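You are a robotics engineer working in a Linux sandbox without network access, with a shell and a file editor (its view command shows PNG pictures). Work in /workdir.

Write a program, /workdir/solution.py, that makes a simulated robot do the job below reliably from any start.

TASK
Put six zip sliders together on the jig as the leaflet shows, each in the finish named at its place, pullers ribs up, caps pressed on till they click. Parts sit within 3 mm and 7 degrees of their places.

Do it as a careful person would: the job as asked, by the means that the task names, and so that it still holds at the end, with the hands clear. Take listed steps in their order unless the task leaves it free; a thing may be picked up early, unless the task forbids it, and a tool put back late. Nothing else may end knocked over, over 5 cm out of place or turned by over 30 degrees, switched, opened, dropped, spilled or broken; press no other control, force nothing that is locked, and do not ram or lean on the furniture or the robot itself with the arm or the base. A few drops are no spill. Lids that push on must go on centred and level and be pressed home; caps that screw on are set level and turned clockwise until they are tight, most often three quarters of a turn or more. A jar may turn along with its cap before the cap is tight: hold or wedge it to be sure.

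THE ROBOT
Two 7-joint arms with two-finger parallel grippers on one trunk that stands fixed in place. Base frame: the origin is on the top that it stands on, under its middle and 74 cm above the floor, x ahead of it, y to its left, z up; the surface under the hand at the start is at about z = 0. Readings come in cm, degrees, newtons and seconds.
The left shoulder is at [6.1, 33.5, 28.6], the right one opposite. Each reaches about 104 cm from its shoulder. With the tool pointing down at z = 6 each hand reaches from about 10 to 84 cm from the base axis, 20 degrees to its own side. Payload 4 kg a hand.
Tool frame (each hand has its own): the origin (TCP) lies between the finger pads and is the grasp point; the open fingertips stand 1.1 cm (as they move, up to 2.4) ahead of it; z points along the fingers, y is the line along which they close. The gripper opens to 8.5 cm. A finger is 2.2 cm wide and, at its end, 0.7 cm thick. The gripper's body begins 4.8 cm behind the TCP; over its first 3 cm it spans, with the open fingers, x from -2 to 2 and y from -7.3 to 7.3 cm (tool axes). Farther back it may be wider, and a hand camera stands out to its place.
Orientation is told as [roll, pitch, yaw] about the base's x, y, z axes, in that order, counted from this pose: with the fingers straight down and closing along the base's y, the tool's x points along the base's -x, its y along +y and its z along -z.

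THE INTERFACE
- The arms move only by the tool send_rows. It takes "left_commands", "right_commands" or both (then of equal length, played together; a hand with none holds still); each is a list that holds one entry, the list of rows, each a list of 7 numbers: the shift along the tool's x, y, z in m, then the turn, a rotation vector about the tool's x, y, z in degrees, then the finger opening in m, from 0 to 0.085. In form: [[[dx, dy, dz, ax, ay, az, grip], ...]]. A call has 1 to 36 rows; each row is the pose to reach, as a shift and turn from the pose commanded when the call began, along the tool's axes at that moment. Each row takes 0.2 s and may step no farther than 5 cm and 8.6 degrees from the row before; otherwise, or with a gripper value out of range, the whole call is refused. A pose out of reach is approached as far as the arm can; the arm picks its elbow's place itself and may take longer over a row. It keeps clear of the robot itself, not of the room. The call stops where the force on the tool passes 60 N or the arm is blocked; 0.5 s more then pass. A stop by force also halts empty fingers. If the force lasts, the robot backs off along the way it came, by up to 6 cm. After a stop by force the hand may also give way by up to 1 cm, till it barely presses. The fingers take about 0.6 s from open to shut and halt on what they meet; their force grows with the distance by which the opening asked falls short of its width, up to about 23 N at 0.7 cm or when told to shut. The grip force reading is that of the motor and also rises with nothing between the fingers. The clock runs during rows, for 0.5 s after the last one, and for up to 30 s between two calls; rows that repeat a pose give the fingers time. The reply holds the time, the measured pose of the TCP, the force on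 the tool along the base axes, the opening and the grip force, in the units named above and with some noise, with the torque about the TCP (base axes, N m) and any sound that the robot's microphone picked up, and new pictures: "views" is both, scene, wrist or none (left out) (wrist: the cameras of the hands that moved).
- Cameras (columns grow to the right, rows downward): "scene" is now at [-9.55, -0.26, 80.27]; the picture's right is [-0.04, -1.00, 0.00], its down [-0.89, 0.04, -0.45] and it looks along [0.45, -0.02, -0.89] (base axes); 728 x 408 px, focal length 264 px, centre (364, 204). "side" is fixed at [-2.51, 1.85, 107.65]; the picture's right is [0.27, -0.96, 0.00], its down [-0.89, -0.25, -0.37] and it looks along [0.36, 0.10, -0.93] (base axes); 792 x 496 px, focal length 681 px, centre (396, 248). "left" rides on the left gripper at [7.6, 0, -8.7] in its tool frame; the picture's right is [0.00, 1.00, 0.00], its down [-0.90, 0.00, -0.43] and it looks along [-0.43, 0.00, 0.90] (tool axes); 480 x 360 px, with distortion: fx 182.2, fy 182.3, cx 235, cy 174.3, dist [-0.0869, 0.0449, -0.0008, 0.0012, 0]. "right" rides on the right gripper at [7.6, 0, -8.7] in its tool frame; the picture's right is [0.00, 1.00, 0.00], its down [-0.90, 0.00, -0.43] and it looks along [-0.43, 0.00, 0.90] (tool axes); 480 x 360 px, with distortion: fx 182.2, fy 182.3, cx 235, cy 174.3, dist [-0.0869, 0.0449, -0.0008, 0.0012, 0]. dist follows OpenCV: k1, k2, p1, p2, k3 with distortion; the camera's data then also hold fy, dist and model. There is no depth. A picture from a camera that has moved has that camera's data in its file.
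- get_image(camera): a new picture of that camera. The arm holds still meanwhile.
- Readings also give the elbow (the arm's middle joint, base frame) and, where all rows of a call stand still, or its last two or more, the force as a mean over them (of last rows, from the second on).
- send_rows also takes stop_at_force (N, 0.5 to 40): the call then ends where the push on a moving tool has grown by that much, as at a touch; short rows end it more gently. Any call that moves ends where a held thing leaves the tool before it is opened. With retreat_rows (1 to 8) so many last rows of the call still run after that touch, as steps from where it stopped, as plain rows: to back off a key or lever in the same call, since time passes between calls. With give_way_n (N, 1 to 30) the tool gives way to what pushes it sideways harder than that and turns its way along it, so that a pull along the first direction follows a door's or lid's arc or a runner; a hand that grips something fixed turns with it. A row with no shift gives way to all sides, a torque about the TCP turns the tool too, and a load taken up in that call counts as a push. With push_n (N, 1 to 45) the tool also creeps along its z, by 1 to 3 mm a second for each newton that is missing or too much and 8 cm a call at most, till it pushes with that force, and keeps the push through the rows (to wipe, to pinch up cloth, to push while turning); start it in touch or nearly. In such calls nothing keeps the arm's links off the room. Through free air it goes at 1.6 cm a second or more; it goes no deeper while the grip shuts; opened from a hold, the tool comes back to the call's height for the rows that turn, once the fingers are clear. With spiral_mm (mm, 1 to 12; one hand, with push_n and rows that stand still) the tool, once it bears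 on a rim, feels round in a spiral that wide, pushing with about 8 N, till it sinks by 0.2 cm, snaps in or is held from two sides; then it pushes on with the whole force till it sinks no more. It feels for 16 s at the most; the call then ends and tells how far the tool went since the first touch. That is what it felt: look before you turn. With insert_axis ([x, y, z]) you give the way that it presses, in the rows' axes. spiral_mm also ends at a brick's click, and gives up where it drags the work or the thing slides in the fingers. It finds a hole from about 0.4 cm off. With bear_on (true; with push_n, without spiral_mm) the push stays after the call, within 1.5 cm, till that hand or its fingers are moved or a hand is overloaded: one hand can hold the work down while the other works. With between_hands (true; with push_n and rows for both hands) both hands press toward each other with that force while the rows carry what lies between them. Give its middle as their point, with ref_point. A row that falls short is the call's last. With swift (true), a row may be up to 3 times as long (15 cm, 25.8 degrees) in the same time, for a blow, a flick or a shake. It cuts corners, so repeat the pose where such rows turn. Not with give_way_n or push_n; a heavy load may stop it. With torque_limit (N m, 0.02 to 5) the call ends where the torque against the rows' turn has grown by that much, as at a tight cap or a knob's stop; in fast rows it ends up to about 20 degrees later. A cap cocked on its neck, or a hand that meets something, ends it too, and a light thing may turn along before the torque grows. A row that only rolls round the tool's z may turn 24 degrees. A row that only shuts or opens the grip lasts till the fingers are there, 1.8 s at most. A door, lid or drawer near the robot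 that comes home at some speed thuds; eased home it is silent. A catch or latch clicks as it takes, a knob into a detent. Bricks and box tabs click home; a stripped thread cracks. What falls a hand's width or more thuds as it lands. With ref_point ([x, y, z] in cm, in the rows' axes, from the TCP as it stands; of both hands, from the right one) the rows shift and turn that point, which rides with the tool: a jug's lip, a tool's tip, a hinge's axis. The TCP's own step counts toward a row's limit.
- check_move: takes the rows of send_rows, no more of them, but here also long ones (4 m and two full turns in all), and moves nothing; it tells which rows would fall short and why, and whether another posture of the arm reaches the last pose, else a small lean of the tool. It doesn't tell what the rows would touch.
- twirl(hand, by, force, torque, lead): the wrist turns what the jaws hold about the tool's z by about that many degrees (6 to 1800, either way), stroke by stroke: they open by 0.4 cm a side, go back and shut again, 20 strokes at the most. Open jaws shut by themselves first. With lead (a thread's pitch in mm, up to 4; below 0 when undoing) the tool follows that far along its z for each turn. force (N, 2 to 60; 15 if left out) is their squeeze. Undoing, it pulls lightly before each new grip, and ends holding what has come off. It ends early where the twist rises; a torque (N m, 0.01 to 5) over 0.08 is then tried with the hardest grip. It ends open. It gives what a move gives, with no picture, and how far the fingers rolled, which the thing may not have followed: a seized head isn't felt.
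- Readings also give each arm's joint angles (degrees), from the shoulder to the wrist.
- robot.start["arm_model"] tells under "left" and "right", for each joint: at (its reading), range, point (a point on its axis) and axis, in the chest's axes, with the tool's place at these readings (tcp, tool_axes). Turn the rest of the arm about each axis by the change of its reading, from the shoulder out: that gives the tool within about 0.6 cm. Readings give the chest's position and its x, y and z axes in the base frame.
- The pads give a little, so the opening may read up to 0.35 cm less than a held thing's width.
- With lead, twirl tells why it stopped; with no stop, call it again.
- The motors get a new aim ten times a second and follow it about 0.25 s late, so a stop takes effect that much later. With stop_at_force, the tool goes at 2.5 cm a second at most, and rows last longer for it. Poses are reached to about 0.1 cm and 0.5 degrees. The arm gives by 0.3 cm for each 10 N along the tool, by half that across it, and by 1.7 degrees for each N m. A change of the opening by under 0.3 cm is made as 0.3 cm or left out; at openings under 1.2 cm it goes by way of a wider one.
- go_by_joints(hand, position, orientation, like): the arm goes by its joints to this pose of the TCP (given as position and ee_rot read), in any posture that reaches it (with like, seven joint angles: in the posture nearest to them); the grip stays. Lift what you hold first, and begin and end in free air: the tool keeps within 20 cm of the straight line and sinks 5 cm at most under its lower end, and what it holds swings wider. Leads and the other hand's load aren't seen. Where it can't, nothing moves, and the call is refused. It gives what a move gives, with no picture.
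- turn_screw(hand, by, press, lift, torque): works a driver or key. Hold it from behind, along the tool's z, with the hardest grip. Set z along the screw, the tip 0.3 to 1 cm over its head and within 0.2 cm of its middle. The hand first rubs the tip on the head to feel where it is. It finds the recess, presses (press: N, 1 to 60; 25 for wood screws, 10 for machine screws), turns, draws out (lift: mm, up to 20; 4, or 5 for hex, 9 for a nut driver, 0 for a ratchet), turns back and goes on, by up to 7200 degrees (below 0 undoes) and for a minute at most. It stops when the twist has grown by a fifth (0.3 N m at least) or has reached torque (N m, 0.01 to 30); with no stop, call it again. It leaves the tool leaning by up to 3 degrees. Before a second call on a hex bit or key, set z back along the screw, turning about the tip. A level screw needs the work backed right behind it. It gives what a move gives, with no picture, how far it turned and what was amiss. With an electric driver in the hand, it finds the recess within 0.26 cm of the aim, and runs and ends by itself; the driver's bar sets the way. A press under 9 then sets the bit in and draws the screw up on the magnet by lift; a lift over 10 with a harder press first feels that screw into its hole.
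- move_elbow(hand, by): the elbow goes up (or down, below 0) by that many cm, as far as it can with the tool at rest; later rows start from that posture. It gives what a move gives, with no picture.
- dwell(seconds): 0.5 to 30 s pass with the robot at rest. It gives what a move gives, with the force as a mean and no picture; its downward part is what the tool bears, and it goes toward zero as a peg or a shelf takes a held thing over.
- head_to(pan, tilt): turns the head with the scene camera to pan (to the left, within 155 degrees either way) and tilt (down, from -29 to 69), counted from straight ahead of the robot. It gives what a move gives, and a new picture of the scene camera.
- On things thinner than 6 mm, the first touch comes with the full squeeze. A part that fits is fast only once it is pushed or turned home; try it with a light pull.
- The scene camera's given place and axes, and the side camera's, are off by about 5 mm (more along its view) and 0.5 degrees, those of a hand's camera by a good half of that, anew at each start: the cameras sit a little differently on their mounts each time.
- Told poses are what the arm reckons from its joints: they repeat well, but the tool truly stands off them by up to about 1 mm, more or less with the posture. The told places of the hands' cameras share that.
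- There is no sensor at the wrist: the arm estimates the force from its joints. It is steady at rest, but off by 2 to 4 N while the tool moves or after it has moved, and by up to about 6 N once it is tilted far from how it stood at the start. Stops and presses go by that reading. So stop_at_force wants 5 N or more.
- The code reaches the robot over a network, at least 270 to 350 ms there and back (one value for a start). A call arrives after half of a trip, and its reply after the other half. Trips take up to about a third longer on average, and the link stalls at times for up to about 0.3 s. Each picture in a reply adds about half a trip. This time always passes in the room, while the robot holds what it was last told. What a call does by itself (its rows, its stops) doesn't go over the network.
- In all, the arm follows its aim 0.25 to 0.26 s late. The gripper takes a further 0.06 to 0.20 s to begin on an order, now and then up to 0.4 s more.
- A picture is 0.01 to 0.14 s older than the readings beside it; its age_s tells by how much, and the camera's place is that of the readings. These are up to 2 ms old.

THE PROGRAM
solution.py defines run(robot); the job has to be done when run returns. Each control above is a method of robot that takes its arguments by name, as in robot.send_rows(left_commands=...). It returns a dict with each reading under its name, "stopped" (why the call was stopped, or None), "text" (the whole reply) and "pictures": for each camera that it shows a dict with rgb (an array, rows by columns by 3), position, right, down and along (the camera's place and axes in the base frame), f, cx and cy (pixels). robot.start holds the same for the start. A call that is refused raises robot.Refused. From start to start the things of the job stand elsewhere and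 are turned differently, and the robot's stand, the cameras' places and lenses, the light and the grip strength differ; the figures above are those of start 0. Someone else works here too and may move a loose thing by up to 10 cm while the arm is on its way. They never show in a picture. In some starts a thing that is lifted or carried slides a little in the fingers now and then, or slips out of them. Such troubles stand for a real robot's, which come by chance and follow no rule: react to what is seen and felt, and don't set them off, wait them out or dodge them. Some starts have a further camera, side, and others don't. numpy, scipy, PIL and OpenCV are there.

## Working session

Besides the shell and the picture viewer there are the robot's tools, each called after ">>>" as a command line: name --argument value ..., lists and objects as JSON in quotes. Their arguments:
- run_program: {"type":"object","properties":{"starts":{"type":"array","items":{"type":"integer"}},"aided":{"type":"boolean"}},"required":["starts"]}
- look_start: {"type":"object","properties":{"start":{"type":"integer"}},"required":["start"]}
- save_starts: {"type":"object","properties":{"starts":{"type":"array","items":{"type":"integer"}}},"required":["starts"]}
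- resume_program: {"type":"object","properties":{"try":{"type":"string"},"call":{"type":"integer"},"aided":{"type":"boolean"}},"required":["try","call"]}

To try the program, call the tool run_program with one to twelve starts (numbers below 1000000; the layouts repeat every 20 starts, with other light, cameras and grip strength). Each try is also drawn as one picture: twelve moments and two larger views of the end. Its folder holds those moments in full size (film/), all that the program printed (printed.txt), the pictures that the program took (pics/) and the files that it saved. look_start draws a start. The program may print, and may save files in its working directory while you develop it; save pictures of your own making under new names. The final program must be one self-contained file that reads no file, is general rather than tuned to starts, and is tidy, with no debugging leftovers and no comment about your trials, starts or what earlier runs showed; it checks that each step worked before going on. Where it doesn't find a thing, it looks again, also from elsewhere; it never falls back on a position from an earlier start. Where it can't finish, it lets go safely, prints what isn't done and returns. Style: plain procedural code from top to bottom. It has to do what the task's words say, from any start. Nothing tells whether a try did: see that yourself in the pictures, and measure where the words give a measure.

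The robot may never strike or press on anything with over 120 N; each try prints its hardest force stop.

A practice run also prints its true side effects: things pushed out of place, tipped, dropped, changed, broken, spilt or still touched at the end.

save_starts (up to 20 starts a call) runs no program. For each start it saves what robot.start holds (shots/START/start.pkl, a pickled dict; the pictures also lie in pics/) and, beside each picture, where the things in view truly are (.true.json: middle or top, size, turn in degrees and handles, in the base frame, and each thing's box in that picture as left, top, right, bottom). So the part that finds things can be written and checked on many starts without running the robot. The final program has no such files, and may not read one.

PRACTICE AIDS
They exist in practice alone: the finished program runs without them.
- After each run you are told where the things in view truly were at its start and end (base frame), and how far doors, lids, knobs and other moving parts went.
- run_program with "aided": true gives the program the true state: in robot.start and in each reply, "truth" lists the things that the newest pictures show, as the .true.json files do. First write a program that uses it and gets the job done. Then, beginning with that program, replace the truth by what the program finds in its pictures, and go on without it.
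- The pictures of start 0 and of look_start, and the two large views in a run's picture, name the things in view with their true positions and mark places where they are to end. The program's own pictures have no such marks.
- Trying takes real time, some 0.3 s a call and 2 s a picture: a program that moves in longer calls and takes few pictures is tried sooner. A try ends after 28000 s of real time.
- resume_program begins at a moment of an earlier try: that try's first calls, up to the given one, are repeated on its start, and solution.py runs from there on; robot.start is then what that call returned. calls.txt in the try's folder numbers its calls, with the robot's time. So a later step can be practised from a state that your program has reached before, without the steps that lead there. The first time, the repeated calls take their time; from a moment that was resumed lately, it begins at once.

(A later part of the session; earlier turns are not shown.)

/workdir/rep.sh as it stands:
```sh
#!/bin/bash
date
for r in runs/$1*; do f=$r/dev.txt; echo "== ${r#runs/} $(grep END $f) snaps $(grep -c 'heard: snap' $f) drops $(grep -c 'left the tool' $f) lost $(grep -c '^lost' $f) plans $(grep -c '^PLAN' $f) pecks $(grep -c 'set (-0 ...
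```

>>> run_program --starts '[161,163,181,182,183,184,186,188,191,193,197,198]'

```text
start 161: the program ran to its end; ended at 1609 s after 611 calls; force stops 0; side effects: none; picture: runs/035_start161/film.png
truly, at the start (base frame, cm): gold slider body middle [18.6, 29.1, 1.7], turned 82.0 degrees; gold slider puller middle [39.5, 6.2, 1.9], turned -93.0 degrees; black slider body middle [29.0, 37.6, 0.8], turned -144.0 degrees; black slider puller middle [39.5, -14.6, 1.9], turned -92.0 degrees; silver slider body middle [22.3, 22.4, 1.7], turned -179.0 degrees; silver slider puller middle [39.5, 11.6, 1.9], turned -88.0 degrees; black slider body middle [38.4, 32.2, 1.5], turned 118.0 degrees; black slider puller middle [39.5, 1.1, 1.9], turned -89.0 degrees; silver slider body middle [26.6, 22.7, 1.7], turned 177.0 degrees; silver slider puller middle [39.5, -9.2, 1.9], turned -87.0 degrees; gold slider body middle [31.8, 28.5, 1.7], turned -105.0 degrees; gold slider puller middle [39.5, -4.1, 1.9], turned -91.0 degrees; gold slider cap middle [37.0, -24.1, 1.3], turned -83.0 degrees; black slider cap middle [15.0, -34.5, 0.4], turned -23.0 degrees; silver slider cap middle [30.1, -32.0, 1.3], turned 73.0 degrees; black slider cap middle [29.5, -24.1, 1.3], turned -79.0 degrees
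truly, at the end (base frame, cm): gold slider body middle [26.1, -15.5, 2.7], turned -90.0 degrees; gold slider puller middle [28.7, 12.5, 3.2], turned -90.0 degrees; black slider body middle [26.1, 6.9, 2.7], turned -90.0 degrees; black slider puller middle [28.6, -4.3, 3.2], turned -90.0 degrees; silver slider body middle [26.1, 1.3, 2.7], turned -89.0 degrees; silver slider puller middle [28.7, -9.9, 3.2], turned -90.0 degrees; black slider body middle [26.1, -4.3, 2.7], turned -90.0 degrees; black slider puller middle [28.8, 6.9, 3.2], turned -90.0 degrees; silver slider body middle [26.1, -9.9, 2.7], turned -90.0 degrees; silver slider puller middle [28.7, 1.3, 3.2], turned -90.0 degrees; gold slider body middle [26.0, 12.5, 2.7], turned -89.0 degrees; gold slider puller middle [28.6, -15.5, 3.2], turned -90.0 degrees; gold slider cap middle [25.8, 12.5, 3.4], turned -89.0 degrees; black slider cap middle [25.8, -4.3, 3.4], turned -89.0 degrees; silver slider cap middle [25.8, -9.9, 3.4], turned -90.0 degrees; black slider cap middle [25.8, 6.9, 3.4], turned -89.0 degrees

start 163: the program ran to its end; ended at 1379 s after 554 calls; force stops 0; side effects: none; picture: runs/035_start163/film.png
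truly, at the start (base frame, cm): gold slider body middle [42.3, 33.6, 1.7], turned -172.0 degrees; gold slider puller middle [44.5, 11.2, 1.9], turned -93.0 degrees; black slider body middle [25.9, 41.2, 0.8], turned -98.0 degrees; black slider puller middle [44.5, -9.6, 1.9], turned -92.0 degrees; silver slider body middle [20.4, 35.4, 1.5], turned 137.0 degrees; silver slider puller middle [44.5, 16.6, 1.9], turned -88.0 degrees; black slider body middle [19.4, 13.1, 1.3], turned 69.0 degrees; black slider puller middle [44.5, 6.2, 1.9], turned -89.0 degrees; silver slider body middle [25.8, 25.1, 1.7], turned -175.0 degrees; silver slider puller middle [44.5, -4.1, 1.9], turned -87.0 degrees; gold slider body middle [37.0, 37.9, 1.3], turned -69.0 degrees; gold slider puller middle [44.5, 0.9, 1.9], turned -91.0 degrees; gold slider cap middle [42.2, -20.0, 1.3], turned 15.0 degrees; black slider cap middle [29.2, -29.1, 1.3], turned 98.0 degrees; silver slider cap middle [32.7, -22.2, 1.3], turned -57.0 degrees; black slider cap middle [34.5, -19.1, 1.3], turned -79.0 degrees
truly, at the end (base frame, cm): gold slider body middle [31.1, 17.5, 2.7], turned -90.0 degrees; gold slider puller middle [33.6, -10.5, 3.2], turned -89.0 degrees; black slider body middle [31.1, 0.7, 2.7], turned -90.0 degrees; black slider puller middle [33.6, 0.8, 3.2], turned -90.0 degrees; silver slider body middle [31.1, 6.3, 2.7], turned -90.0 degrees; silver slider puller middle [33.7, 6.4, 3.2], turned -90.0 degrees; black slider body middle [31.1, 11.9, 2.7], turned -90.0 degrees; black slider puller middle [33.7, 12.0, 3.2], turned -90.0 degrees; silver slider body middle [31.1, -4.8, 2.7], turned -90.0 degrees; silver slider puller middle [33.7, -4.8, 3.2], turned -90.0 degrees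; gold slider body middle [31.1, -10.5, 2.7], turned -90.0 degrees; gold slider puller middle [33.6, 17.6, 3.2], turned -89.0 degrees; gold slider cap middle [30.8, 17.5, 3.4], turned -91.0 degrees; black slider cap middle [30.8, 0.7, 3.4], turned -89.0 degrees; silver slider cap middle [30.8, 6.3, 3.4], turned -90.0 degrees; black slider cap middle [30.8, 11.9, 3.4], turned -90.0 degrees

start 181: the program ran to its end; ended at 1459 s after 590 calls; force stops 0; side effects: none; picture: runs/035_start181/film.png
truly, at the start (base frame, cm): gold slider body middle [18.6, 29.1, 1.7], turned 82.0 degrees; gold slider puller middle [39.5, 6.2, 1.9], turned -93.0 degrees; black slider body middle [29.0, 37.6, 0.8], turned -144.0 degrees; black slider puller middle [39.5, -14.6, 1.9], turned -92.0 degrees; silver slider body middle [22.3, 22.4, 1.7], turned -179.0 degrees; silver slider puller middle [39.5, 11.6, 1.9], turned -88.0 degrees; black slider body middle [38.4, 32.2, 1.5], turned 118.0 degrees; black slider puller middle [39.5, 1.2, 1.9], turned -89.0 degrees; silver slider body middle [26.6, 22.7, 1.7], turned 177.0 degrees; silver slider puller middle [39.5, -9.1, 1.9], turned -87.0 degrees; gold slider body middle [31.8, 28.5, 1.7], turned -105.0 degrees; gold slider puller middle [39.5, -4.1, 1.9], turned -91.0 degrees; gold slider cap middle [37.0, -24.1, 1.3], turned -83.0 degrees; black slider cap middle [15.0, -34.5, 0.4], turned -22.0 degrees; silver slider cap middle [30.1, -32.0, 1.3], turned 73.0 degrees; black slider cap middle [29.5, -24.1, 1.3], turned -79.0 degrees
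truly, at the end (base frame, cm): gold slider body middle [26.1, -15.5, 2.7], turned -90.0 degrees; gold slider puller middle [28.7, 12.5, 3.2], turned -90.0 degrees; black slider body middle [26.1, -4.3, 2.7], turned -90.0 degrees; black slider puller middle [28.6, -4.2, 3.2], turned -90.0 degrees; silver slider body middle [26.1, -9.9, 2.7], turned -90.0 degrees; silver slider puller middle [28.7, 1.3, 3.2], turned -90.0 degrees; black slider body middle [26.1, 6.9, 2.7], turned -90.0 degrees; black slider puller middle [28.7, 7.0, 3.2], turned -90.0 degrees; silver slider body middle [26.1, 1.4, 2.7], turned -90.0 degrees; silver slider puller middle [28.7, -9.8, 3.2], turned -90.0 degrees; gold slider body middle [26.1, 12.5, 2.7], turned -90.0 degrees; gold slider puller middle [28.7, -15.4, 3.2], turned -90.0 degrees; gold slider cap middle [25.8, -15.5, 3.4], turned 90.0 degrees; black slider cap middle [25.8, -4.3, 3.4], turned 89.0 degrees; silver slider cap middle [25.8, -9.9, 3.4], turned -88.0 degrees; black slider cap middle [25.8, 6.9, 3.4], turned -89.0 degrees

start 182: the program ran to its end; ended at 1469 s after 576 calls; force stops 0; side effects: none; picture: runs/035_start182/film.png
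truly, at the start (base frame, cm): gold slider body middle [25.2, 18.6, 1.7], turned -144.0 degrees; gold slider puller middle [44.5, 1.2, 1.9], turned -93.0 degrees; black slider body middle [35.2, 22.2, 1.7], turned 145.0 degrees; black slider puller middle [44.5, -19.6, 1.9], turned -92.0 degrees; silver slider body middle [46.0, 25.2, 1.7], turned 35.0 degrees; silver slider puller middle [44.5, 6.6, 1.9], turned -88.0 degrees; black slider body middle [46.2, 18.1, 1.7], turned 68.0 degrees; black slider puller middle [44.5, -3.8, 1.9], turned -89.0 degrees; silver slider body middle [23.2, 27.7, 0.8], turned -100.0 degrees; silver slider puller middle [44.5, -14.1, 1.9], turned -87.0 degrees; gold slider body middle [38.3, 31.9, 0.8], turned 143.0 degrees; gold slider puller middle [44.5, -9.1, 1.9], turned -91.0 degrees; gold slider cap middle [42.0, -29.1, 1.3], turned -83.0 degrees; black slider cap middle [24.1, -39.0, 1.3], turned -153.0 degrees; silver slider cap middle [37.9, -38.4, 1.3], turned -22.0 degrees; black slider cap middle [32.4, -32.2, 1.3], turned 52.0 degrees
truly, at the end (base frame, cm): gold slider body middle [31.1, -20.5, 2.7], turned -90.0 degrees; gold slider puller middle [33.7, 7.5, 3.2], turned -90.0 degrees; black slider body middle [31.1, 1.9, 2.7], turned -90.0 degrees; black slider puller middle [33.7, -9.3, 3.2], turned -90.0 degrees; silver slider body middle [31.1, -3.7, 2.7], turned -90.0 degrees; silver slider puller middle [33.8, -3.6, 3.2], turned -90.0 degrees; black slider body middle [31.1, -9.3, 2.7], turned -90.0 degrees; black slider puller middle [33.7, 1.9, 3.2], turned -90.0 degrees; silver slider body middle [31.1, -14.9, 2.7], turned -90.0 degrees; silver slider puller middle [33.7, -14.9, 3.2], turned -90.0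 degrees; gold slider body middle [31.1, 7.5, 2.7], turned -90.0 degrees; gold slider puller middle [33.8, -20.5, 3.2], turned -89.0 degrees; gold slider cap middle [30.8, 7.5, 3.4], turned -90.0 degrees; black slider cap middle [30.8, -9.3, 3.4], turned 89.0 degrees; silver slider cap middle [30.8, -3.7, 3.4], turned -91.0 degrees; black slider cap middle [30.8, 1.9, 3.4], turned -90.0 degrees

start 183: the program ran to its end; ended at 1375 s after 545 calls; force stops 0; side effects: none; picture: runs/035_start183/film.png
truly, at the start (base frame, cm): gold slider body middle [42.3, 33.6, 1.7], turned -172.0 degrees; gold slider puller middle [44.5, 11.2, 1.9], turned -93.0 degrees; black slider body middle [26.0, 41.2, 0.8], turned -98.0 degrees; black slider puller middle [44.5, -9.6, 1.9], turned -92.0 degrees; silver slider body middle [20.4, 35.4, 1.5], turned 137.0 degrees; silver slider puller middle [44.5, 16.6, 1.9], turned -88.0 degrees; black slider body middle [19.4, 13.1, 1.3], turned 69.0 degrees; black slider puller middle [44.5, 6.1, 1.9], turned -89.0 degrees; silver slider body middle [25.8, 25.1, 1.7], turned -175.0 degrees; silver slider puller middle [44.5, -4.2, 1.9], turned -87.0 degrees; gold slider body middle [37.0, 37.9, 1.3], turned -69.0 degrees; gold slider puller middle [44.5, 0.9, 1.9], turned -91.0 degrees; gold slider cap middle [42.2, -20.0, 1.3], turned 15.0 degrees; black slider cap middle [29.2, -29.1, 1.3], turned 97.0 degrees; silver slider cap middle [32.7, -22.2, 1.3], turned -57.0 degrees; black slider cap middle [34.5, -19.1, 1.3], turned -79.0 degrees
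truly, at the end (base frame, cm): gold slider body middle [31.1, 17.5, 2.7], turned -90.0 degrees; gold slider puller middle [33.7, 17.5, 3.2], turned -90.0 degrees; black slider body middle [31.1, 0.7, 2.7], turned -89.0 degrees; black slider puller middle [33.7, 0.7, 3.2], turned -90.0 degrees; silver slider body middle [31.1, -4.9, 2.7], turned -90.0 degrees; silver slider puller middle [33.8, -4.9, 3.2], turned -90.0 degrees; black slider body middle [31.1, 11.9, 2.7], turned -90.0 degrees; black slider puller middle [33.7, 11.9, 3.2], turned -90.0 degrees; silver slider body middle [31.1, 6.3, 2.7], turned -90.0 degrees; silver slider puller middle [33.7, 6.3, 3.2], turned -90.0 degrees; gold slider body middle [31.1, -10.5, 2.7], turned -90.0 degrees; gold slider puller middle [33.7, -10.5, 3.2], turned -90.0 degrees; gold slider cap middle [30.8, 17.5, 3.4], turned -90.0 degrees; black slider cap middle [30.8, 0.7, 3.4], turned -89.0 degrees; silver slider cap middle [30.8, 6.3, 3.4], turned -90.0 degrees; black slider cap middle [30.8, 11.9, 3.4], turned -89.0 degrees

start 184: the program ran to its end; ended at 1501 s after 594 calls; force stops 0; side effects: none; picture: runs/035_start184/film.png
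truly, at the start (base frame, cm): gold slider body middle [47.6, 20.4, 1.7], turned 35.0 degrees; gold slider puller middle [44.5, 1.2, 1.9], turned -93.0 degrees; black slider body middle [25.9, 23.7, 1.7], turned -9.0 degrees; black slider puller middle [44.5, -19.6, 1.9], turned -92.0 degrees; silver slider body middle [46.7, 25.1, 1.7], turned 95.0 degrees; silver slider puller middle [44.5, 6.6, 1.9], turned -88.0 degrees; black slider body middle [41.2, 19.3, 1.7], turned 12.0 degrees; black slider puller middle [44.5, -3.8, 1.9], turned -89.0 degrees; silver slider body middle [28.9, 16.4, 1.7], turned -27.0 degrees; silver slider puller middle [44.5, -14.1, 1.9], turned -87.0 degrees; gold slider body middle [36.8, 32.6, 0.8], turned -67.0 degrees; gold slider puller middle [44.5, -9.1, 1.9], turned -91.0 degrees; gold slider cap middle [45.1, -31.8, 1.3], turned -110.0 degrees; black slider cap middle [23.7, -33.6, 1.3], turned -14.0 degrees; silver slider cap middle [38.4, -35.6, 1.3], turned -145.0 degrees; black slider cap middle [34.5, -29.1, 1.3], turned -79.0 degrees
truly, at the end (base frame, cm): gold slider body middle [31.1, -20.5, 2.7], turned -90.0 degrees; gold slider puller middle [33.7, 7.5, 3.2], turned -90.0 degrees; black slider body middle [31.1, -9.3, 2.7], turned -90.0 degrees; black slider puller middle [33.7, -9.3, 3.2], turned -90.0 degrees; silver slider body middle [31.1, -14.9, 2.7], turned -90.0 degrees; silver slider puller middle [33.6, -14.9, 3.2], turned -90.0 degrees; black slider body middle [31.1, 1.9, 2.7], turned -90.0 degrees; black slider puller middle [33.7, 1.9, 3.2], turned -90.0 degrees; silver slider body middle [31.1, -3.7, 2.7], turned -90.0 degrees; silver slider puller middle [33.6, -3.7, 3.2], turned -90.0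 degrees; gold slider body middle [31.1, 7.5, 2.7], turned -90.0 degrees; gold slider puller middle [33.7, -20.5, 3.2], turned -89.0 degrees; gold slider cap middle [30.8, 7.5, 3.4], turned 90.0 degrees; black slider cap middle [30.8, -9.3, 3.4], turned -89.0 degrees; silver slider cap middle [30.8, -3.7, 3.4], turned 90.0 degrees; black slider cap middle [30.8, 1.9, 3.4], turned -90.0 degrees

start 186: the program ran to its end; ended at 1330 s after 544 calls; force stops 0; side effects: none; picture: runs/035_start186/film.png
truly, at the start (base frame, cm): gold slider body middle [20.2, 15.3, 1.5], turned -46.0 degrees; gold slider puller middle [44.5, 1.2, 1.9], turned -93.0 degrees; black slider body middle [31.3, 32.7, 0.8], turned 162.0 degrees; black slider puller middle [44.5, -19.6, 1.9], turned -92.0 degrees; silver slider body middle [40.6, 16.9, 1.7], turned -121.0 degrees; silver slider puller middle [44.5, 6.6, 1.9], turned -88.0 degrees; black slider body middle [46.3, 17.1, 1.7], turned 63.0 degrees; black slider puller middle [44.5, -3.8, 1.9], turned -89.0 degrees; silver slider body middle [23.7, 24.4, 1.7], turned -116.0 degrees; silver slider puller middle [44.5, -14.1, 1.9], turned -87.0 degrees; gold slider body middle [31.2, 26.2, 1.7], turned 111.0 degrees; gold slider puller middle [44.5, -9.1, 1.9], turned -91.0 degrees; gold slider cap middle [42.0, -29.1, 1.3], turned -83.0 degrees; black slider cap middle [16.4, -37.0, 0.4], turned -113.0 degrees; silver slider cap middle [33.8, -40.7, 0.4], turned -114.0 degrees; black slider cap middle [33.1, -26.5, 1.3], turned -136.0 degrees
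truly, at the end (base frame, cm): gold slider body middle [31.1, -20.4, 2.7], turned -92.0 degrees; gold slider puller middle [33.8, 7.6, 3.2], turned -90.0 degrees; black slider body middle [31.1, -9.3, 2.7], turned -90.0 degrees; black slider puller middle [33.7, -9.3, 3.2], turned -90.0 degrees; silver slider body middle [31.1, -3.7, 2.7], turned -90.0 degrees; silver slider puller middle [33.7, -3.6, 3.2], turned -90.0 degrees; black slider body middle [31.1, 1.9, 2.7], turned -90.0 degrees; black slider puller middle [33.8, 1.9, 3.2], turned -90.0 degrees; silver slider body middle [31.1, -14.9, 2.7], turned -90.0 degrees; silver slider puller middle [33.7, -14.8, 3.2], turned -90.0 degrees; gold slider body middle [31.1, 7.6, 2.7], turned -90.0 degrees; gold slider puller middle [33.6, -20.4, 3.2], turned -90.0 degrees; gold slider cap middle [30.8, 7.6, 3.4], turned -90.0 degrees; black slider cap middle [30.8, -9.3, 3.4], turned -90.0 degrees; silver slider cap middle [30.8, -14.9, 3.4], turned -89.0 degrees; black slider cap middle [30.8, 1.9, 3.4], turned 89.0 degrees

start 188: the program ran to its end; ended at 1371 s after 556 calls; force stops 0; side effects: none; picture: runs/035_start188/film.png
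truly, at the start (base frame, cm): gold slider body middle [40.1, 21.8, 1.7], turned -169.0 degrees; gold slider puller middle [39.5, 6.2, 1.9], turned -93.0 degrees; black slider body middle [29.7, 37.8, 0.8], turned -64.0 degrees; black slider puller middle [39.5, -14.6, 1.9], turned -92.0 degrees; silver slider body middle [37.0, 27.3, 1.7], turned -95.0 degrees; silver slider puller middle [39.5, 11.6, 1.9], turned -88.0 degrees; black slider body middle [16.8, 22.1, 1.7], turned -4.0 degrees; black slider puller middle [39.5, 1.2, 1.9], turned -89.0 degrees; silver slider body middle [24.0, 20.4, 1.7], turned 142.0 degrees; silver slider puller middle [39.5, -9.1, 1.9], turned -87.0 degrees; gold slider body middle [23.8, 37.6, 0.8], turned -3.0 degrees; gold slider puller middle [39.5, -4.1, 1.9], turned -91.0 degrees; gold slider cap middle [37.0, -24.1, 1.3], turned -83.0 degrees; black slider cap middle [19.2, -39.8, 0.4], turned -29.0 degrees; silver slider cap middle [32.2, -33.5, 1.3], turned -52.0 degrees; black slider cap middle [29.5, -24.1, 1.3], turned -79.0 degrees
truly, at the end (base frame, cm): gold slider body middle [26.0, 12.5, 2.7], turned -89.0 degrees; gold slider puller middle [28.7, 12.5, 3.2], turned -89.0 degrees; black slider body middle [26.1, -4.3, 2.7], turned -90.0 degrees; black slider puller middle [28.7, -4.3, 3.2], turned -90.0 degrees; silver slider body middle [26.1, 1.3, 2.7], turned -90.0 degrees; silver slider puller middle [28.7, -9.9, 3.2], turned -89.0 degrees; black slider body middle [26.1, 6.9, 2.7], turned -90.0 degrees; black slider puller middle [28.7, 6.9, 3.2], turned -90.0 degrees; silver slider body middle [26.1, -9.9, 2.7], turned -90.0 degrees; silver slider puller middle [28.7, 1.3, 3.2], turned -90.0 degrees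; gold slider body middle [26.1, -15.5, 2.7], turned -89.0 degrees; gold slider puller middle [28.7, -15.5, 3.2], turned -89.0 degrees; gold slider cap middle [25.8, 12.5, 3.4], turned 92.0 degrees; black slider cap middle [25.8, -4.3, 3.4], turned 91.0 degrees; silver slider cap middle [25.8, 1.3, 3.4], turned -90.0 degrees; black slider cap middle [25.8, 6.9, 3.4], turned -89.0 degrees

start 191: the program ran to its end; ended at 1341 s after 536 calls; force stops 0; side effects: none; picture: runs/035_start191/film.png
truly, at the start (base frame, cm): gold slider body middle [21.4, 1.9, 1.7], turned -2.0 degrees; gold slider puller middle [44.5, 6.2, 1.9], turned -93.0 degrees; black slider body middle [33.6, 30.9, 1.7], turned 87.0 degrees; black slider puller middle [44.5, -14.6, 1.9], turned -92.0 degrees; silver slider body middle [23.0, 23.1, 1.7], turned -77.0 degrees; silver slider puller middle [44.5, 11.6, 1.9], turned -88.0 degrees; black slider body middle [49.5, 32.6, 1.3], turned -71.0 degrees; black slider puller middle [44.5, 1.2, 1.9], turned -89.0 degrees; silver slider body middle [22.9, 19.1, 1.7], turned 93.0 degrees; silver slider puller middle [44.5, -9.1, 1.9], turned -87.0 degrees; gold slider body middle [35.9, 37.9, 0.8], turned -41.0 degrees; gold slider puller middle [44.5, -4.1, 1.9], turned -91.0 degrees; gold slider cap middle [41.5, -25.2, 1.3], turned 34.0 degrees; black slider cap middle [24.3, -28.5, 1.3], turned 39.0 degrees; silver slider cap middle [34.9, -32.1, 1.3], turned 8.0 degrees; black slider cap middle [34.5, -24.1, 1.3], turned -79.0 degrees
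truly, at the end (base frame, cm): gold slider body middle [31.1, -15.5, 2.7], turned -90.0 degrees; gold slider puller middle [33.7, 12.5, 3.2], turned -90.0 degrees; black slider body middle [31.1, 7.0, 2.7], turned -90.0 degrees; black slider puller middle [33.6, -4.3, 3.2], turned -89.0 degrees; silver slider body middle [31.1, 1.3, 2.7], turned -89.0 degrees; silver slider puller middle [33.8, 1.3, 3.2], turned -90.0 degrees; black slider body middle [31.1, -4.3, 2.7], turned -90.0 degrees; black slider puller middle [33.7, 7.0, 3.2], turned -90.0 degrees; silver slider body middle [31.1, -9.9, 2.7], turned -90.0 degrees; silver slider puller middle [33.6, -9.9, 3.2], turned -90.0 degrees; gold slider body middle [31.1, 12.5, 2.7], turned -90.0 degrees; gold slider puller middle [33.7, -15.4, 3.2], turned -89.0 degrees; gold slider cap middle [30.8, 12.5, 3.4], turned -90.0 degrees; black slider cap middle [30.8, -4.3, 3.4], turned -90.0 degrees; silver slider cap middle [30.8, -9.9, 3.4], turned -91.0 degrees; black slider cap middle [30.8, 7.0, 3.4], turned -90.0 degrees

start 193: the program ran to its end; ended at 1304 s after 545 calls; force stops 0; side effects: none; picture: runs/035_start193/film.png
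truly, at the start (base frame, cm): gold slider body middle [34.5, 11.1, 1.7], turned -78.0 degrees; gold slider puller middle [44.5, -3.8, 1.9], turned -93.0 degrees; black slider body middle [32.3, 27.8, 0.8], turned 103.0 degrees; black slider puller middle [44.5, -24.6, 1.9], turned -92.0 degrees; silver slider body middle [47.1, 17.9, 1.7], turned -103.0 degrees; silver slider puller middle [44.5, 1.6, 1.9], turned -88.0 degrees; black slider body middle [42.0, 11.1, 1.7], turned -92.0 degrees; black slider puller middle [44.5, -8.8, 1.9], turned -89.0 degrees; silver slider body middle [23.9, 11.5, 1.7], turned -154.0 degrees; silver slider puller middle [44.5, -19.1, 1.9], turned -87.0 degrees; gold slider body middle [32.6, 16.2, 1.7], turned -166.0 degrees; gold slider puller middle [44.5, -14.1, 1.9], turned -91.0 degrees; gold slider cap middle [42.0, -34.1, 1.3], turned -83.0 degrees; black slider cap middle [28.4, -43.6, 1.3], turned -142.0 degrees; silver slider cap middle [35.6, -45.8, 0.4], turned 23.0 degrees; black slider cap middle [39.5, -37.2, 1.3], turned 19.0 degrees
truly, at the end (base frame, cm): gold slider body middle [31.1, 2.5, 2.7], turned -90.0 degrees; gold slider puller middle [33.7, -25.4, 3.2], turned -90.0 degrees; black slider body middle [31.1, -14.2, 2.7], turned -91.0 degrees; black slider puller middle [33.6, -14.2, 3.2], turned -90.0 degrees; silver slider body middle [31.1, -19.9, 2.7], turned -90.0 degrees; silver slider puller middle [33.7, -8.6, 3.2], turned -89.0 degrees; black slider body middle [31.1, -3.1, 2.7], turned -90.0 degrees; black slider puller middle [33.7, -3.0, 3.2], turned -90.0 degrees; silver slider body middle [31.1, -8.7, 2.7], turned -90.0 degrees; silver slider puller middle [33.7, -19.8, 3.2], turned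 -90.0 degrees; gold slider body middle [31.1, -25.5, 2.7], turned -90.0 degrees; gold slider puller middle [33.7, 2.6, 3.2], turned -90.0 degrees; gold slider cap middle [30.8, 2.5, 3.4], turned -88.0 degrees; black slider cap middle [30.8, -14.2, 3.4], turned -90.0 degrees; silver slider cap middle [30.8, -19.9, 3.4], turned 91.0 degrees; black slider cap middle [30.8, -3.1, 3.4], turned -89.0 degrees

start 197: the program ran to its end; ended at 1398 s after 537 calls; force stops 0; side effects: none; picture: runs/035_start197/film.png
truly, at the start (base frame, cm): gold slider body middle [47.9, 27.6, 1.4], turned 43.0 degrees; gold slider puller middle [44.5, 1.2, 1.9], turned -93.0 degrees; black slider body middle [27.5, 31.9, 0.8], turned 132.0 degrees; black slider puller middle [44.5, -19.6, 1.9], turned -92.0 degrees; silver slider body middle [19.5, 4.1, 1.3], turned -154.0 degrees; silver slider puller middle [44.5, 6.6, 1.9], turned -88.0 degrees; black slider body middle [44.6, 17.8, 1.7], turned -134.0 degrees; black slider puller middle [44.5, -3.8, 1.9], turned -89.0 degrees; silver slider body middle [21.5, 15.1, 1.7], turned -34.0 degrees; silver slider puller middle [44.5, -14.1, 1.9], turned -87.0 degrees; gold slider body middle [40.2, 32.2, 0.8], turned -68.0 degrees; gold slider puller middle [44.5, -9.1, 1.9], turned -91.0 degrees; gold slider cap middle [38.3, -29.3, 1.3], turned -173.0 degrees; black slider cap middle [23.5, -36.5, 1.3], turned 68.0 degrees; silver slider cap middle [34.5, -35.3, 1.3], turned -93.0 degrees; black slider cap middle [29.9, -26.0, 1.3], turned 102.0 degrees
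truly, at the end (base frame, cm): gold slider body middle [31.1, -20.5, 2.7], turned -90.0 degrees; gold slider puller middle [33.6, 7.5, 3.2], turned -89.0 degrees; black slider body middle [31.1, -9.3, 2.7], turned -90.0 degrees; black slider puller middle [33.5, -9.2, 3.2], turned -90.0 degrees; silver slider body middle [31.1, -14.8, 2.7], turned -90.0 degrees; silver slider puller middle [33.7, -3.6, 3.2], turned -90.0 degrees; black slider body middle [31.1, 1.9, 2.7], turned -89.0 degrees; black slider puller middle [33.6, 2.0, 3.2], turned -90.0 degrees; silver slider body middle [31.1, -3.7, 2.7], turned -89.0 degrees; silver slider puller middle [33.7, -14.8, 3.2], turned -90.0 degrees; gold slider body middle [31.1, 7.5, 2.7], turned -90.0 degrees; gold slider puller middle [33.6, -20.4, 3.2], turned -90.0 degrees; gold slider cap middle [30.8, 7.5, 3.4], turned 91.0 degrees; black slider cap middle [30.8, -9.3, 3.4], turned -90.0 degrees; silver slider cap middle [30.8, -14.8, 3.4], turned 90.0 degrees; black slider cap middle [30.8, 1.9, 3.4], turned 91.0 degrees

start 198: the program ran to its end; ended at 1652 s after 636 calls; force stops 0; side effects: none; picture: runs/035_start198/film.png
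truly, at the start (base frame, cm): gold slider body middle [43.2, 27.2, 1.7], turned 49.0 degrees; gold slider puller middle [39.5, 11.2, 1.9], turned -93.0 degrees; black slider body middle [23.2, 34.9, 1.7], turned 99.0 degrees; black slider puller middle [39.5, -9.6, 1.9], turned -92.0 degrees; silver slider body middle [41.2, 34.0, 1.7], turned -37.0 degrees; silver slider puller middle [39.5, 16.6, 1.9], turned -88.0 degrees; black slider body middle [30.9, 27.4, 1.7], turned 118.0 degrees; black slider puller middle [39.5, 6.2, 1.9], turned -89.0 degrees; silver slider body middle [17.7, 26.7, 1.7], turned -71.0 degrees; silver slider puller middle [39.5, -4.1, 1.9], turned -87.0 degrees; gold slider body middle [30.2, 37.3, 1.4], turned 109.0 degrees; gold slider puller middle [39.5, 0.9, 1.9], turned -91.0 degrees; gold slider cap middle [34.6, -21.2, 1.3], turned 65.0 degrees; black slider cap middle [17.4, -26.0, 1.3], turned 14.0 degrees; silver slider cap middle [26.7, -25.4, 1.3], turned 86.0 degrees; black slider cap middle [25.8, -16.9, 1.3], turned 112.0 degrees
truly, at the end (base frame, cm): gold slider body middle [26.1, 17.5, 2.7], turned -90.0 degrees; gold slider puller middle [28.8, 17.5, 3.2], turned -90.0 degrees; black slider body middle [26.1, 0.7, 2.7], turned -90.0 degrees; black slider puller middle [28.7, 0.7, 3.2], turned -90.0 degrees; silver slider body middle [26.1, -4.9, 2.7], turned -89.0 degrees; silver slider puller middle [28.7, 6.3, 3.2], turned -90.0 degrees; black slider body middle [26.1, 11.9, 2.7], turned -90.0 degrees; black slider puller middle [28.7, 11.9, 3.2], turned -91.0 degrees; silver slider body middle [26.1, 6.3, 2.7], turned -90.0 degrees; silver slider puller middle [28.6, -4.9, 3.2], turned -90.0 degrees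; gold slider body middle [26.1, -10.5, 2.7], turned -90.0 degrees; gold slider puller middle [28.7, -10.5, 3.2], turned -90.0 degrees; gold slider cap middle [25.8, -10.5, 3.4], turned -89.0 degrees; black slider cap middle [25.8, 0.7, 3.4], turned -90.0 degrees; silver slider cap middle [25.8, 6.3, 3.4], turned -89.0 degrees; black slider cap middle [25.8, 11.9, 3.4], turned 90.0 degrees
```

```bash
cd /workdir; ./rep.sh 035; grep -h "centred" runs/035_*/dev.txt | awk '{print $NF}' | sort | uniq -c; grep -h "seat p.* puller" runs/035_*/dev.txt | wc -l
```

```text
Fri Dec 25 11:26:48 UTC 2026
== 035_start161 END t 1604.8 calls 610 pictures 201 cpu 138 MB 349 snaps 6 drops 1 lost 1 plans 33 pecks 0 nudges 6
  !! call 98 left [23.78, 12.53, 4.54] aim [23.7, 12.5, 4.5] stopped in row 3 (left hand): the force on the tool changed by as much []
  by joints left [29.7, 24.3, 66.6, 107.6, -24.9, 64.3, 26.3]
  !! call 274 right [23.73, -15.49, 4.51] aim [23.7, -15.5, 4.5] stopped in row 4 (right hand): the force on the tool changed by as muc []
  !! call 345 left [28.63, 1.29, 5.77] aim [28.6, 1.3, 5.5] stopped in row 4 (left hand): the force on the tool changed by as much []
== 035_start163 END t 1376.1 calls 553 pictures 193 cpu 107 MB 386 snaps 6 drops 0 lost 0 plans 28 pecks 0 nudges 6
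  by joints left [29.2, 24.1, 66.2, 107.6, -24.4, 64.5, 26.0]
== 035_start181 END t 1454.8 calls 589 pictures 186 cpu 63 MB 344 snaps 6 drops 2 lost 2 plans 29 pecks 0 nudges 6
  by joints right [25.3, 21.8, 59.3, 107.2, -21.1, 63.1, 22.4]
  !! call 290 right [23.81, -15.52, 4.5] aim [23.8, -15.5, 4.5] stopped in row 3 (right hand): the force on the tool changed by as muc []
== 035_start182 END t 1466.1 calls 575 pictures 203 cpu 124 MB 384 snaps 6 drops 0 lost 0 plans 26 pecks 0 nudges 6
== 035_start183 END t 1367.5 calls 543 pictures 175 cpu 83 MB 347 snaps 6 drops 1 lost 1 plans 27 pecks 0 nudges 6
  by joints left [23.7, 20.9, 57.1, 107.9, -20.2, 62.1, 21.1]
  by joints right [28.3, 23.4, 64.2, 107.1, -23.2, 64.2, 24.4]
== 035_start184 END t 1493.2 calls 592 pictures 185 cpu 102 MB 350 snaps 6 drops 2 lost 2 plans 31 pecks 0 nudges 6
  by joints right [29.4, 23.8, 65.9, 107.5, -24.0, 64.3, 25.2]
== 035_start186 END t 1326.9 calls 543 pictures 178 cpu 68 MB 344 snaps 6 drops 0 lost 0 plans 27 pecks 0 nudges 6
  by joints right [24.2, 21.5, 58.1, 107.7, -20.8, 62.4, 21.9]
== 035_start188 END t 1359.0 calls 553 pictures 179 cpu 64 MB 341 snaps 6 drops 1 lost 1 plans 27 pecks 0 nudges 6
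  by joints right [26.4, 22.5, 61.4, 107.3, -22.1, 63.3, 23.5]
  !! call 391 left [37.34, -11.92, 4.1] aim [37.3, -11.9, 3.8] stopped in row 3 (left hand): the force on the tool changed by as much []
  by joints right [25.0, 21.3, 58.5, 107.1, -20.0, 62.9, 20.8]
== 035_start191 END t 1337.8 calls 535 pictures 184 cpu 79 MB 413 snaps 7 drops 0 lost 1 plans 26 pecks 0 nudges 6
== 035_start193 END t 1301.4 calls 544 pictures 174 cpu 78 MB 347 snaps 6 drops 0 lost 0 plans 28 pecks 0 nudges 6
  by joints right [22.9, 20.3, 55.3, 107.2, -18.8, 62.2, 19.6]
== 035_start197 END t 1395.0 calls 536 pictures 169 cpu 114 MB 348 snaps 6 drops 0 lost 0 plans 26 pecks 0 nudges 6
== 035_start198 END t 1642.9 calls 634 pictures 213 cpu 92 MB 347 snaps 6 drops 4 lost 4 plans 31 pecks 0 nudges 6
  by joints right [25.0, 21.4, 58.5, 107.2, -20.6, 62.9, 21.7]
     18 1.71
     16 1.72
      9 1.73
      8 1.75
     12 1.76
     10 1.77
119
```

```bash
cd /workdir; for r in runs/035_*; do echo "== $r: examine $(grep -c examine $r/dev.txt) none $(grep -c 'examine.*None' $r/dev.txt) t0 $(grep '^jig' $r/dev.txt | sed 's/.* t //')"; grep -B1 "^  again" $r/dev.txt | grep -A1 "seat p" | cut -c1-150; done; grep -B3 -A12 "call 345" runs/035_start161/dev.txt | cut -c1-170;  grep -h "set (0, 0)" runs/035_*/dev.txt | awk '{printf "%.1f\n",$4}' | sort | uniq -c; grep -h "set (" runs/035_*/dev.txt | awk '{print $2,$3}' | sort | uniq -c
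```

```text
== runs/035_start161: examine 20 none 1 t0 316.2 missing set() 18
  seat p138 puller [0.12, 0.46, 0.34] [2.0, 1.3, -2.2] s2.8 [0.25, 0.42, 0.49] 
  again p138 [30.0, 1.9] silver puller [29.14, 1.76, 3.38] y-2 t9 LEAN s5.5 tr1.3 [0.41, 0.63, 0.68] [0.1, 0.2, 'ribs', 2.2] 
--
  seat p142 body [-0.63, 0.02, 0.0] [0.0, 0.0, 1.7] s4.9 [0.72, 0.54, 0.71] 
  again p142 [28.7, 1.3] silver puller [28.72, 1.29, 3.4] y0 t6 LEAN s7.1 tr1.7 [0.74, 0.77, 0.69] [0.1, 0.3, 'ribs', 3.4] 
--
  seat p149 body [-0.68, -0.01, 0.0] [-0.0, -0.0, 0.3] s8.4 [0.75, 0.71, 0.66] 
  again p149 [25.5, 1.3] silver body [25.41, 1.26, 2.7] y0 t0 flat s8.4 tr2.3 [0.75, 0.71, 0.66] [0.0, 0.4] 
== runs/035_start163: examine 25 none 7 t0 353.6 missing {('body', 'silver')} 17
== runs/035_start181: examine 20 none 0 t0 258.4 missing set() 18
== runs/035_start182: examine 27 none 9 t0 382.1 missing {('body', 'gold')} 17
== runs/035_start183: examine 19 none 0 t0 273.8 missing set() 18
== runs/035_start184: examine 20 none 0 t0 284.6 missing set() 18
== runs/035_start186: examine 18 none 0 t0 268.1 missing set() 18
== runs/035_start188: examine 19 none 0 t0 272.4 missing set() 18
== runs/035_start191: examine 22 none 3 t0 301.5 missing set() 18
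== runs/035_start193: examine 18 none 0 t0 253.1 missing set() 18
== runs/035_start197: examine 18 none 0 t0 335.6 missing set() 18
== runs/035_start198: examine 24 none 2 t0 335.5 missing set() 18
PLAN t952 c337 2 silver puller [29.14, 1.76, 3.38] y-2 t9 left w1.7 o3.3 cost 5.6 lean 19 FIT
  check 0.13 [0.64]
  shut c341 [29.12, 1.42, 5.64] F [-1.1, 0.0, 1.1] w 1.73 
  !! call 345 left [28.63, 1.29, 5.77] aim [28.6, 1.3, 5.5] stopped in row 4 (left hand): the force on the tool changed by as much []
  laid c345 [28.63, 1.29, 5.77] F [-0.7, -0.6, 1.2] w 1.73 
  centred c350 [27.81, 1.29, 4.91] F [-2.0, -2.4, 0.1] w 1.73 
  seat p142 puller [-0.01, -0.0, 0.26] [0.5, 6.1, -0.7] s10.0 [0.73, 0.78, 0.69] 
  holder [ 0.02 -0.05  0.  ] [0.44 0.48 0.53]
  seat p142 body [-0.63, 0.02, 0.0] [0.0, 0.0, 1.7] s4.9 [0.72, 0.54, 0.71] 
  again p142 [28.7, 1.3] silver puller [28.72, 1.29, 3.4] y0 t6 LEAN s7.1 tr1.7 [0.74, 0.77, 0.69] [0.1, 0.3, 'ribs', 3.4] 
PLAN t999 c355 2 silver puller [28.72, 1.29, 3.4] y0 t6 left w1.7 o3.3 cost 11.0 lean 21 stop [39.72, 1.1, 2.31] y-0 t12
  check 0.07 [0.55]
  shut c359 [29.37, 1.26, 5.46] F [-1.0, -0.6, 0.5] w 1.68 
  put down c362 [39.66, 1.07, 4.53] F [-0.6, 0.7, 1.5] w 1.68 
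  again p146 [39.7, 1.1] silver puller [39.7, 1.08, 1.93] y0 t0 flat s11.9 tr2.8 [0.77, 0.68, 0.76] [0.1, 0.5, 'ribs', 4.6] 
PLAN t1035 c367 2 silver body [25.46, 1.29, 2.7] y2 t0 right w1.7 o3.3 cost 3.4 lean 0 FIT
     33 0.1
      3 0.2
     18 0.4
     16 0.5
      2 0.6
      5 (-0.2, 0)
     72 (0, 0)
      7 (0.2, 0)
```

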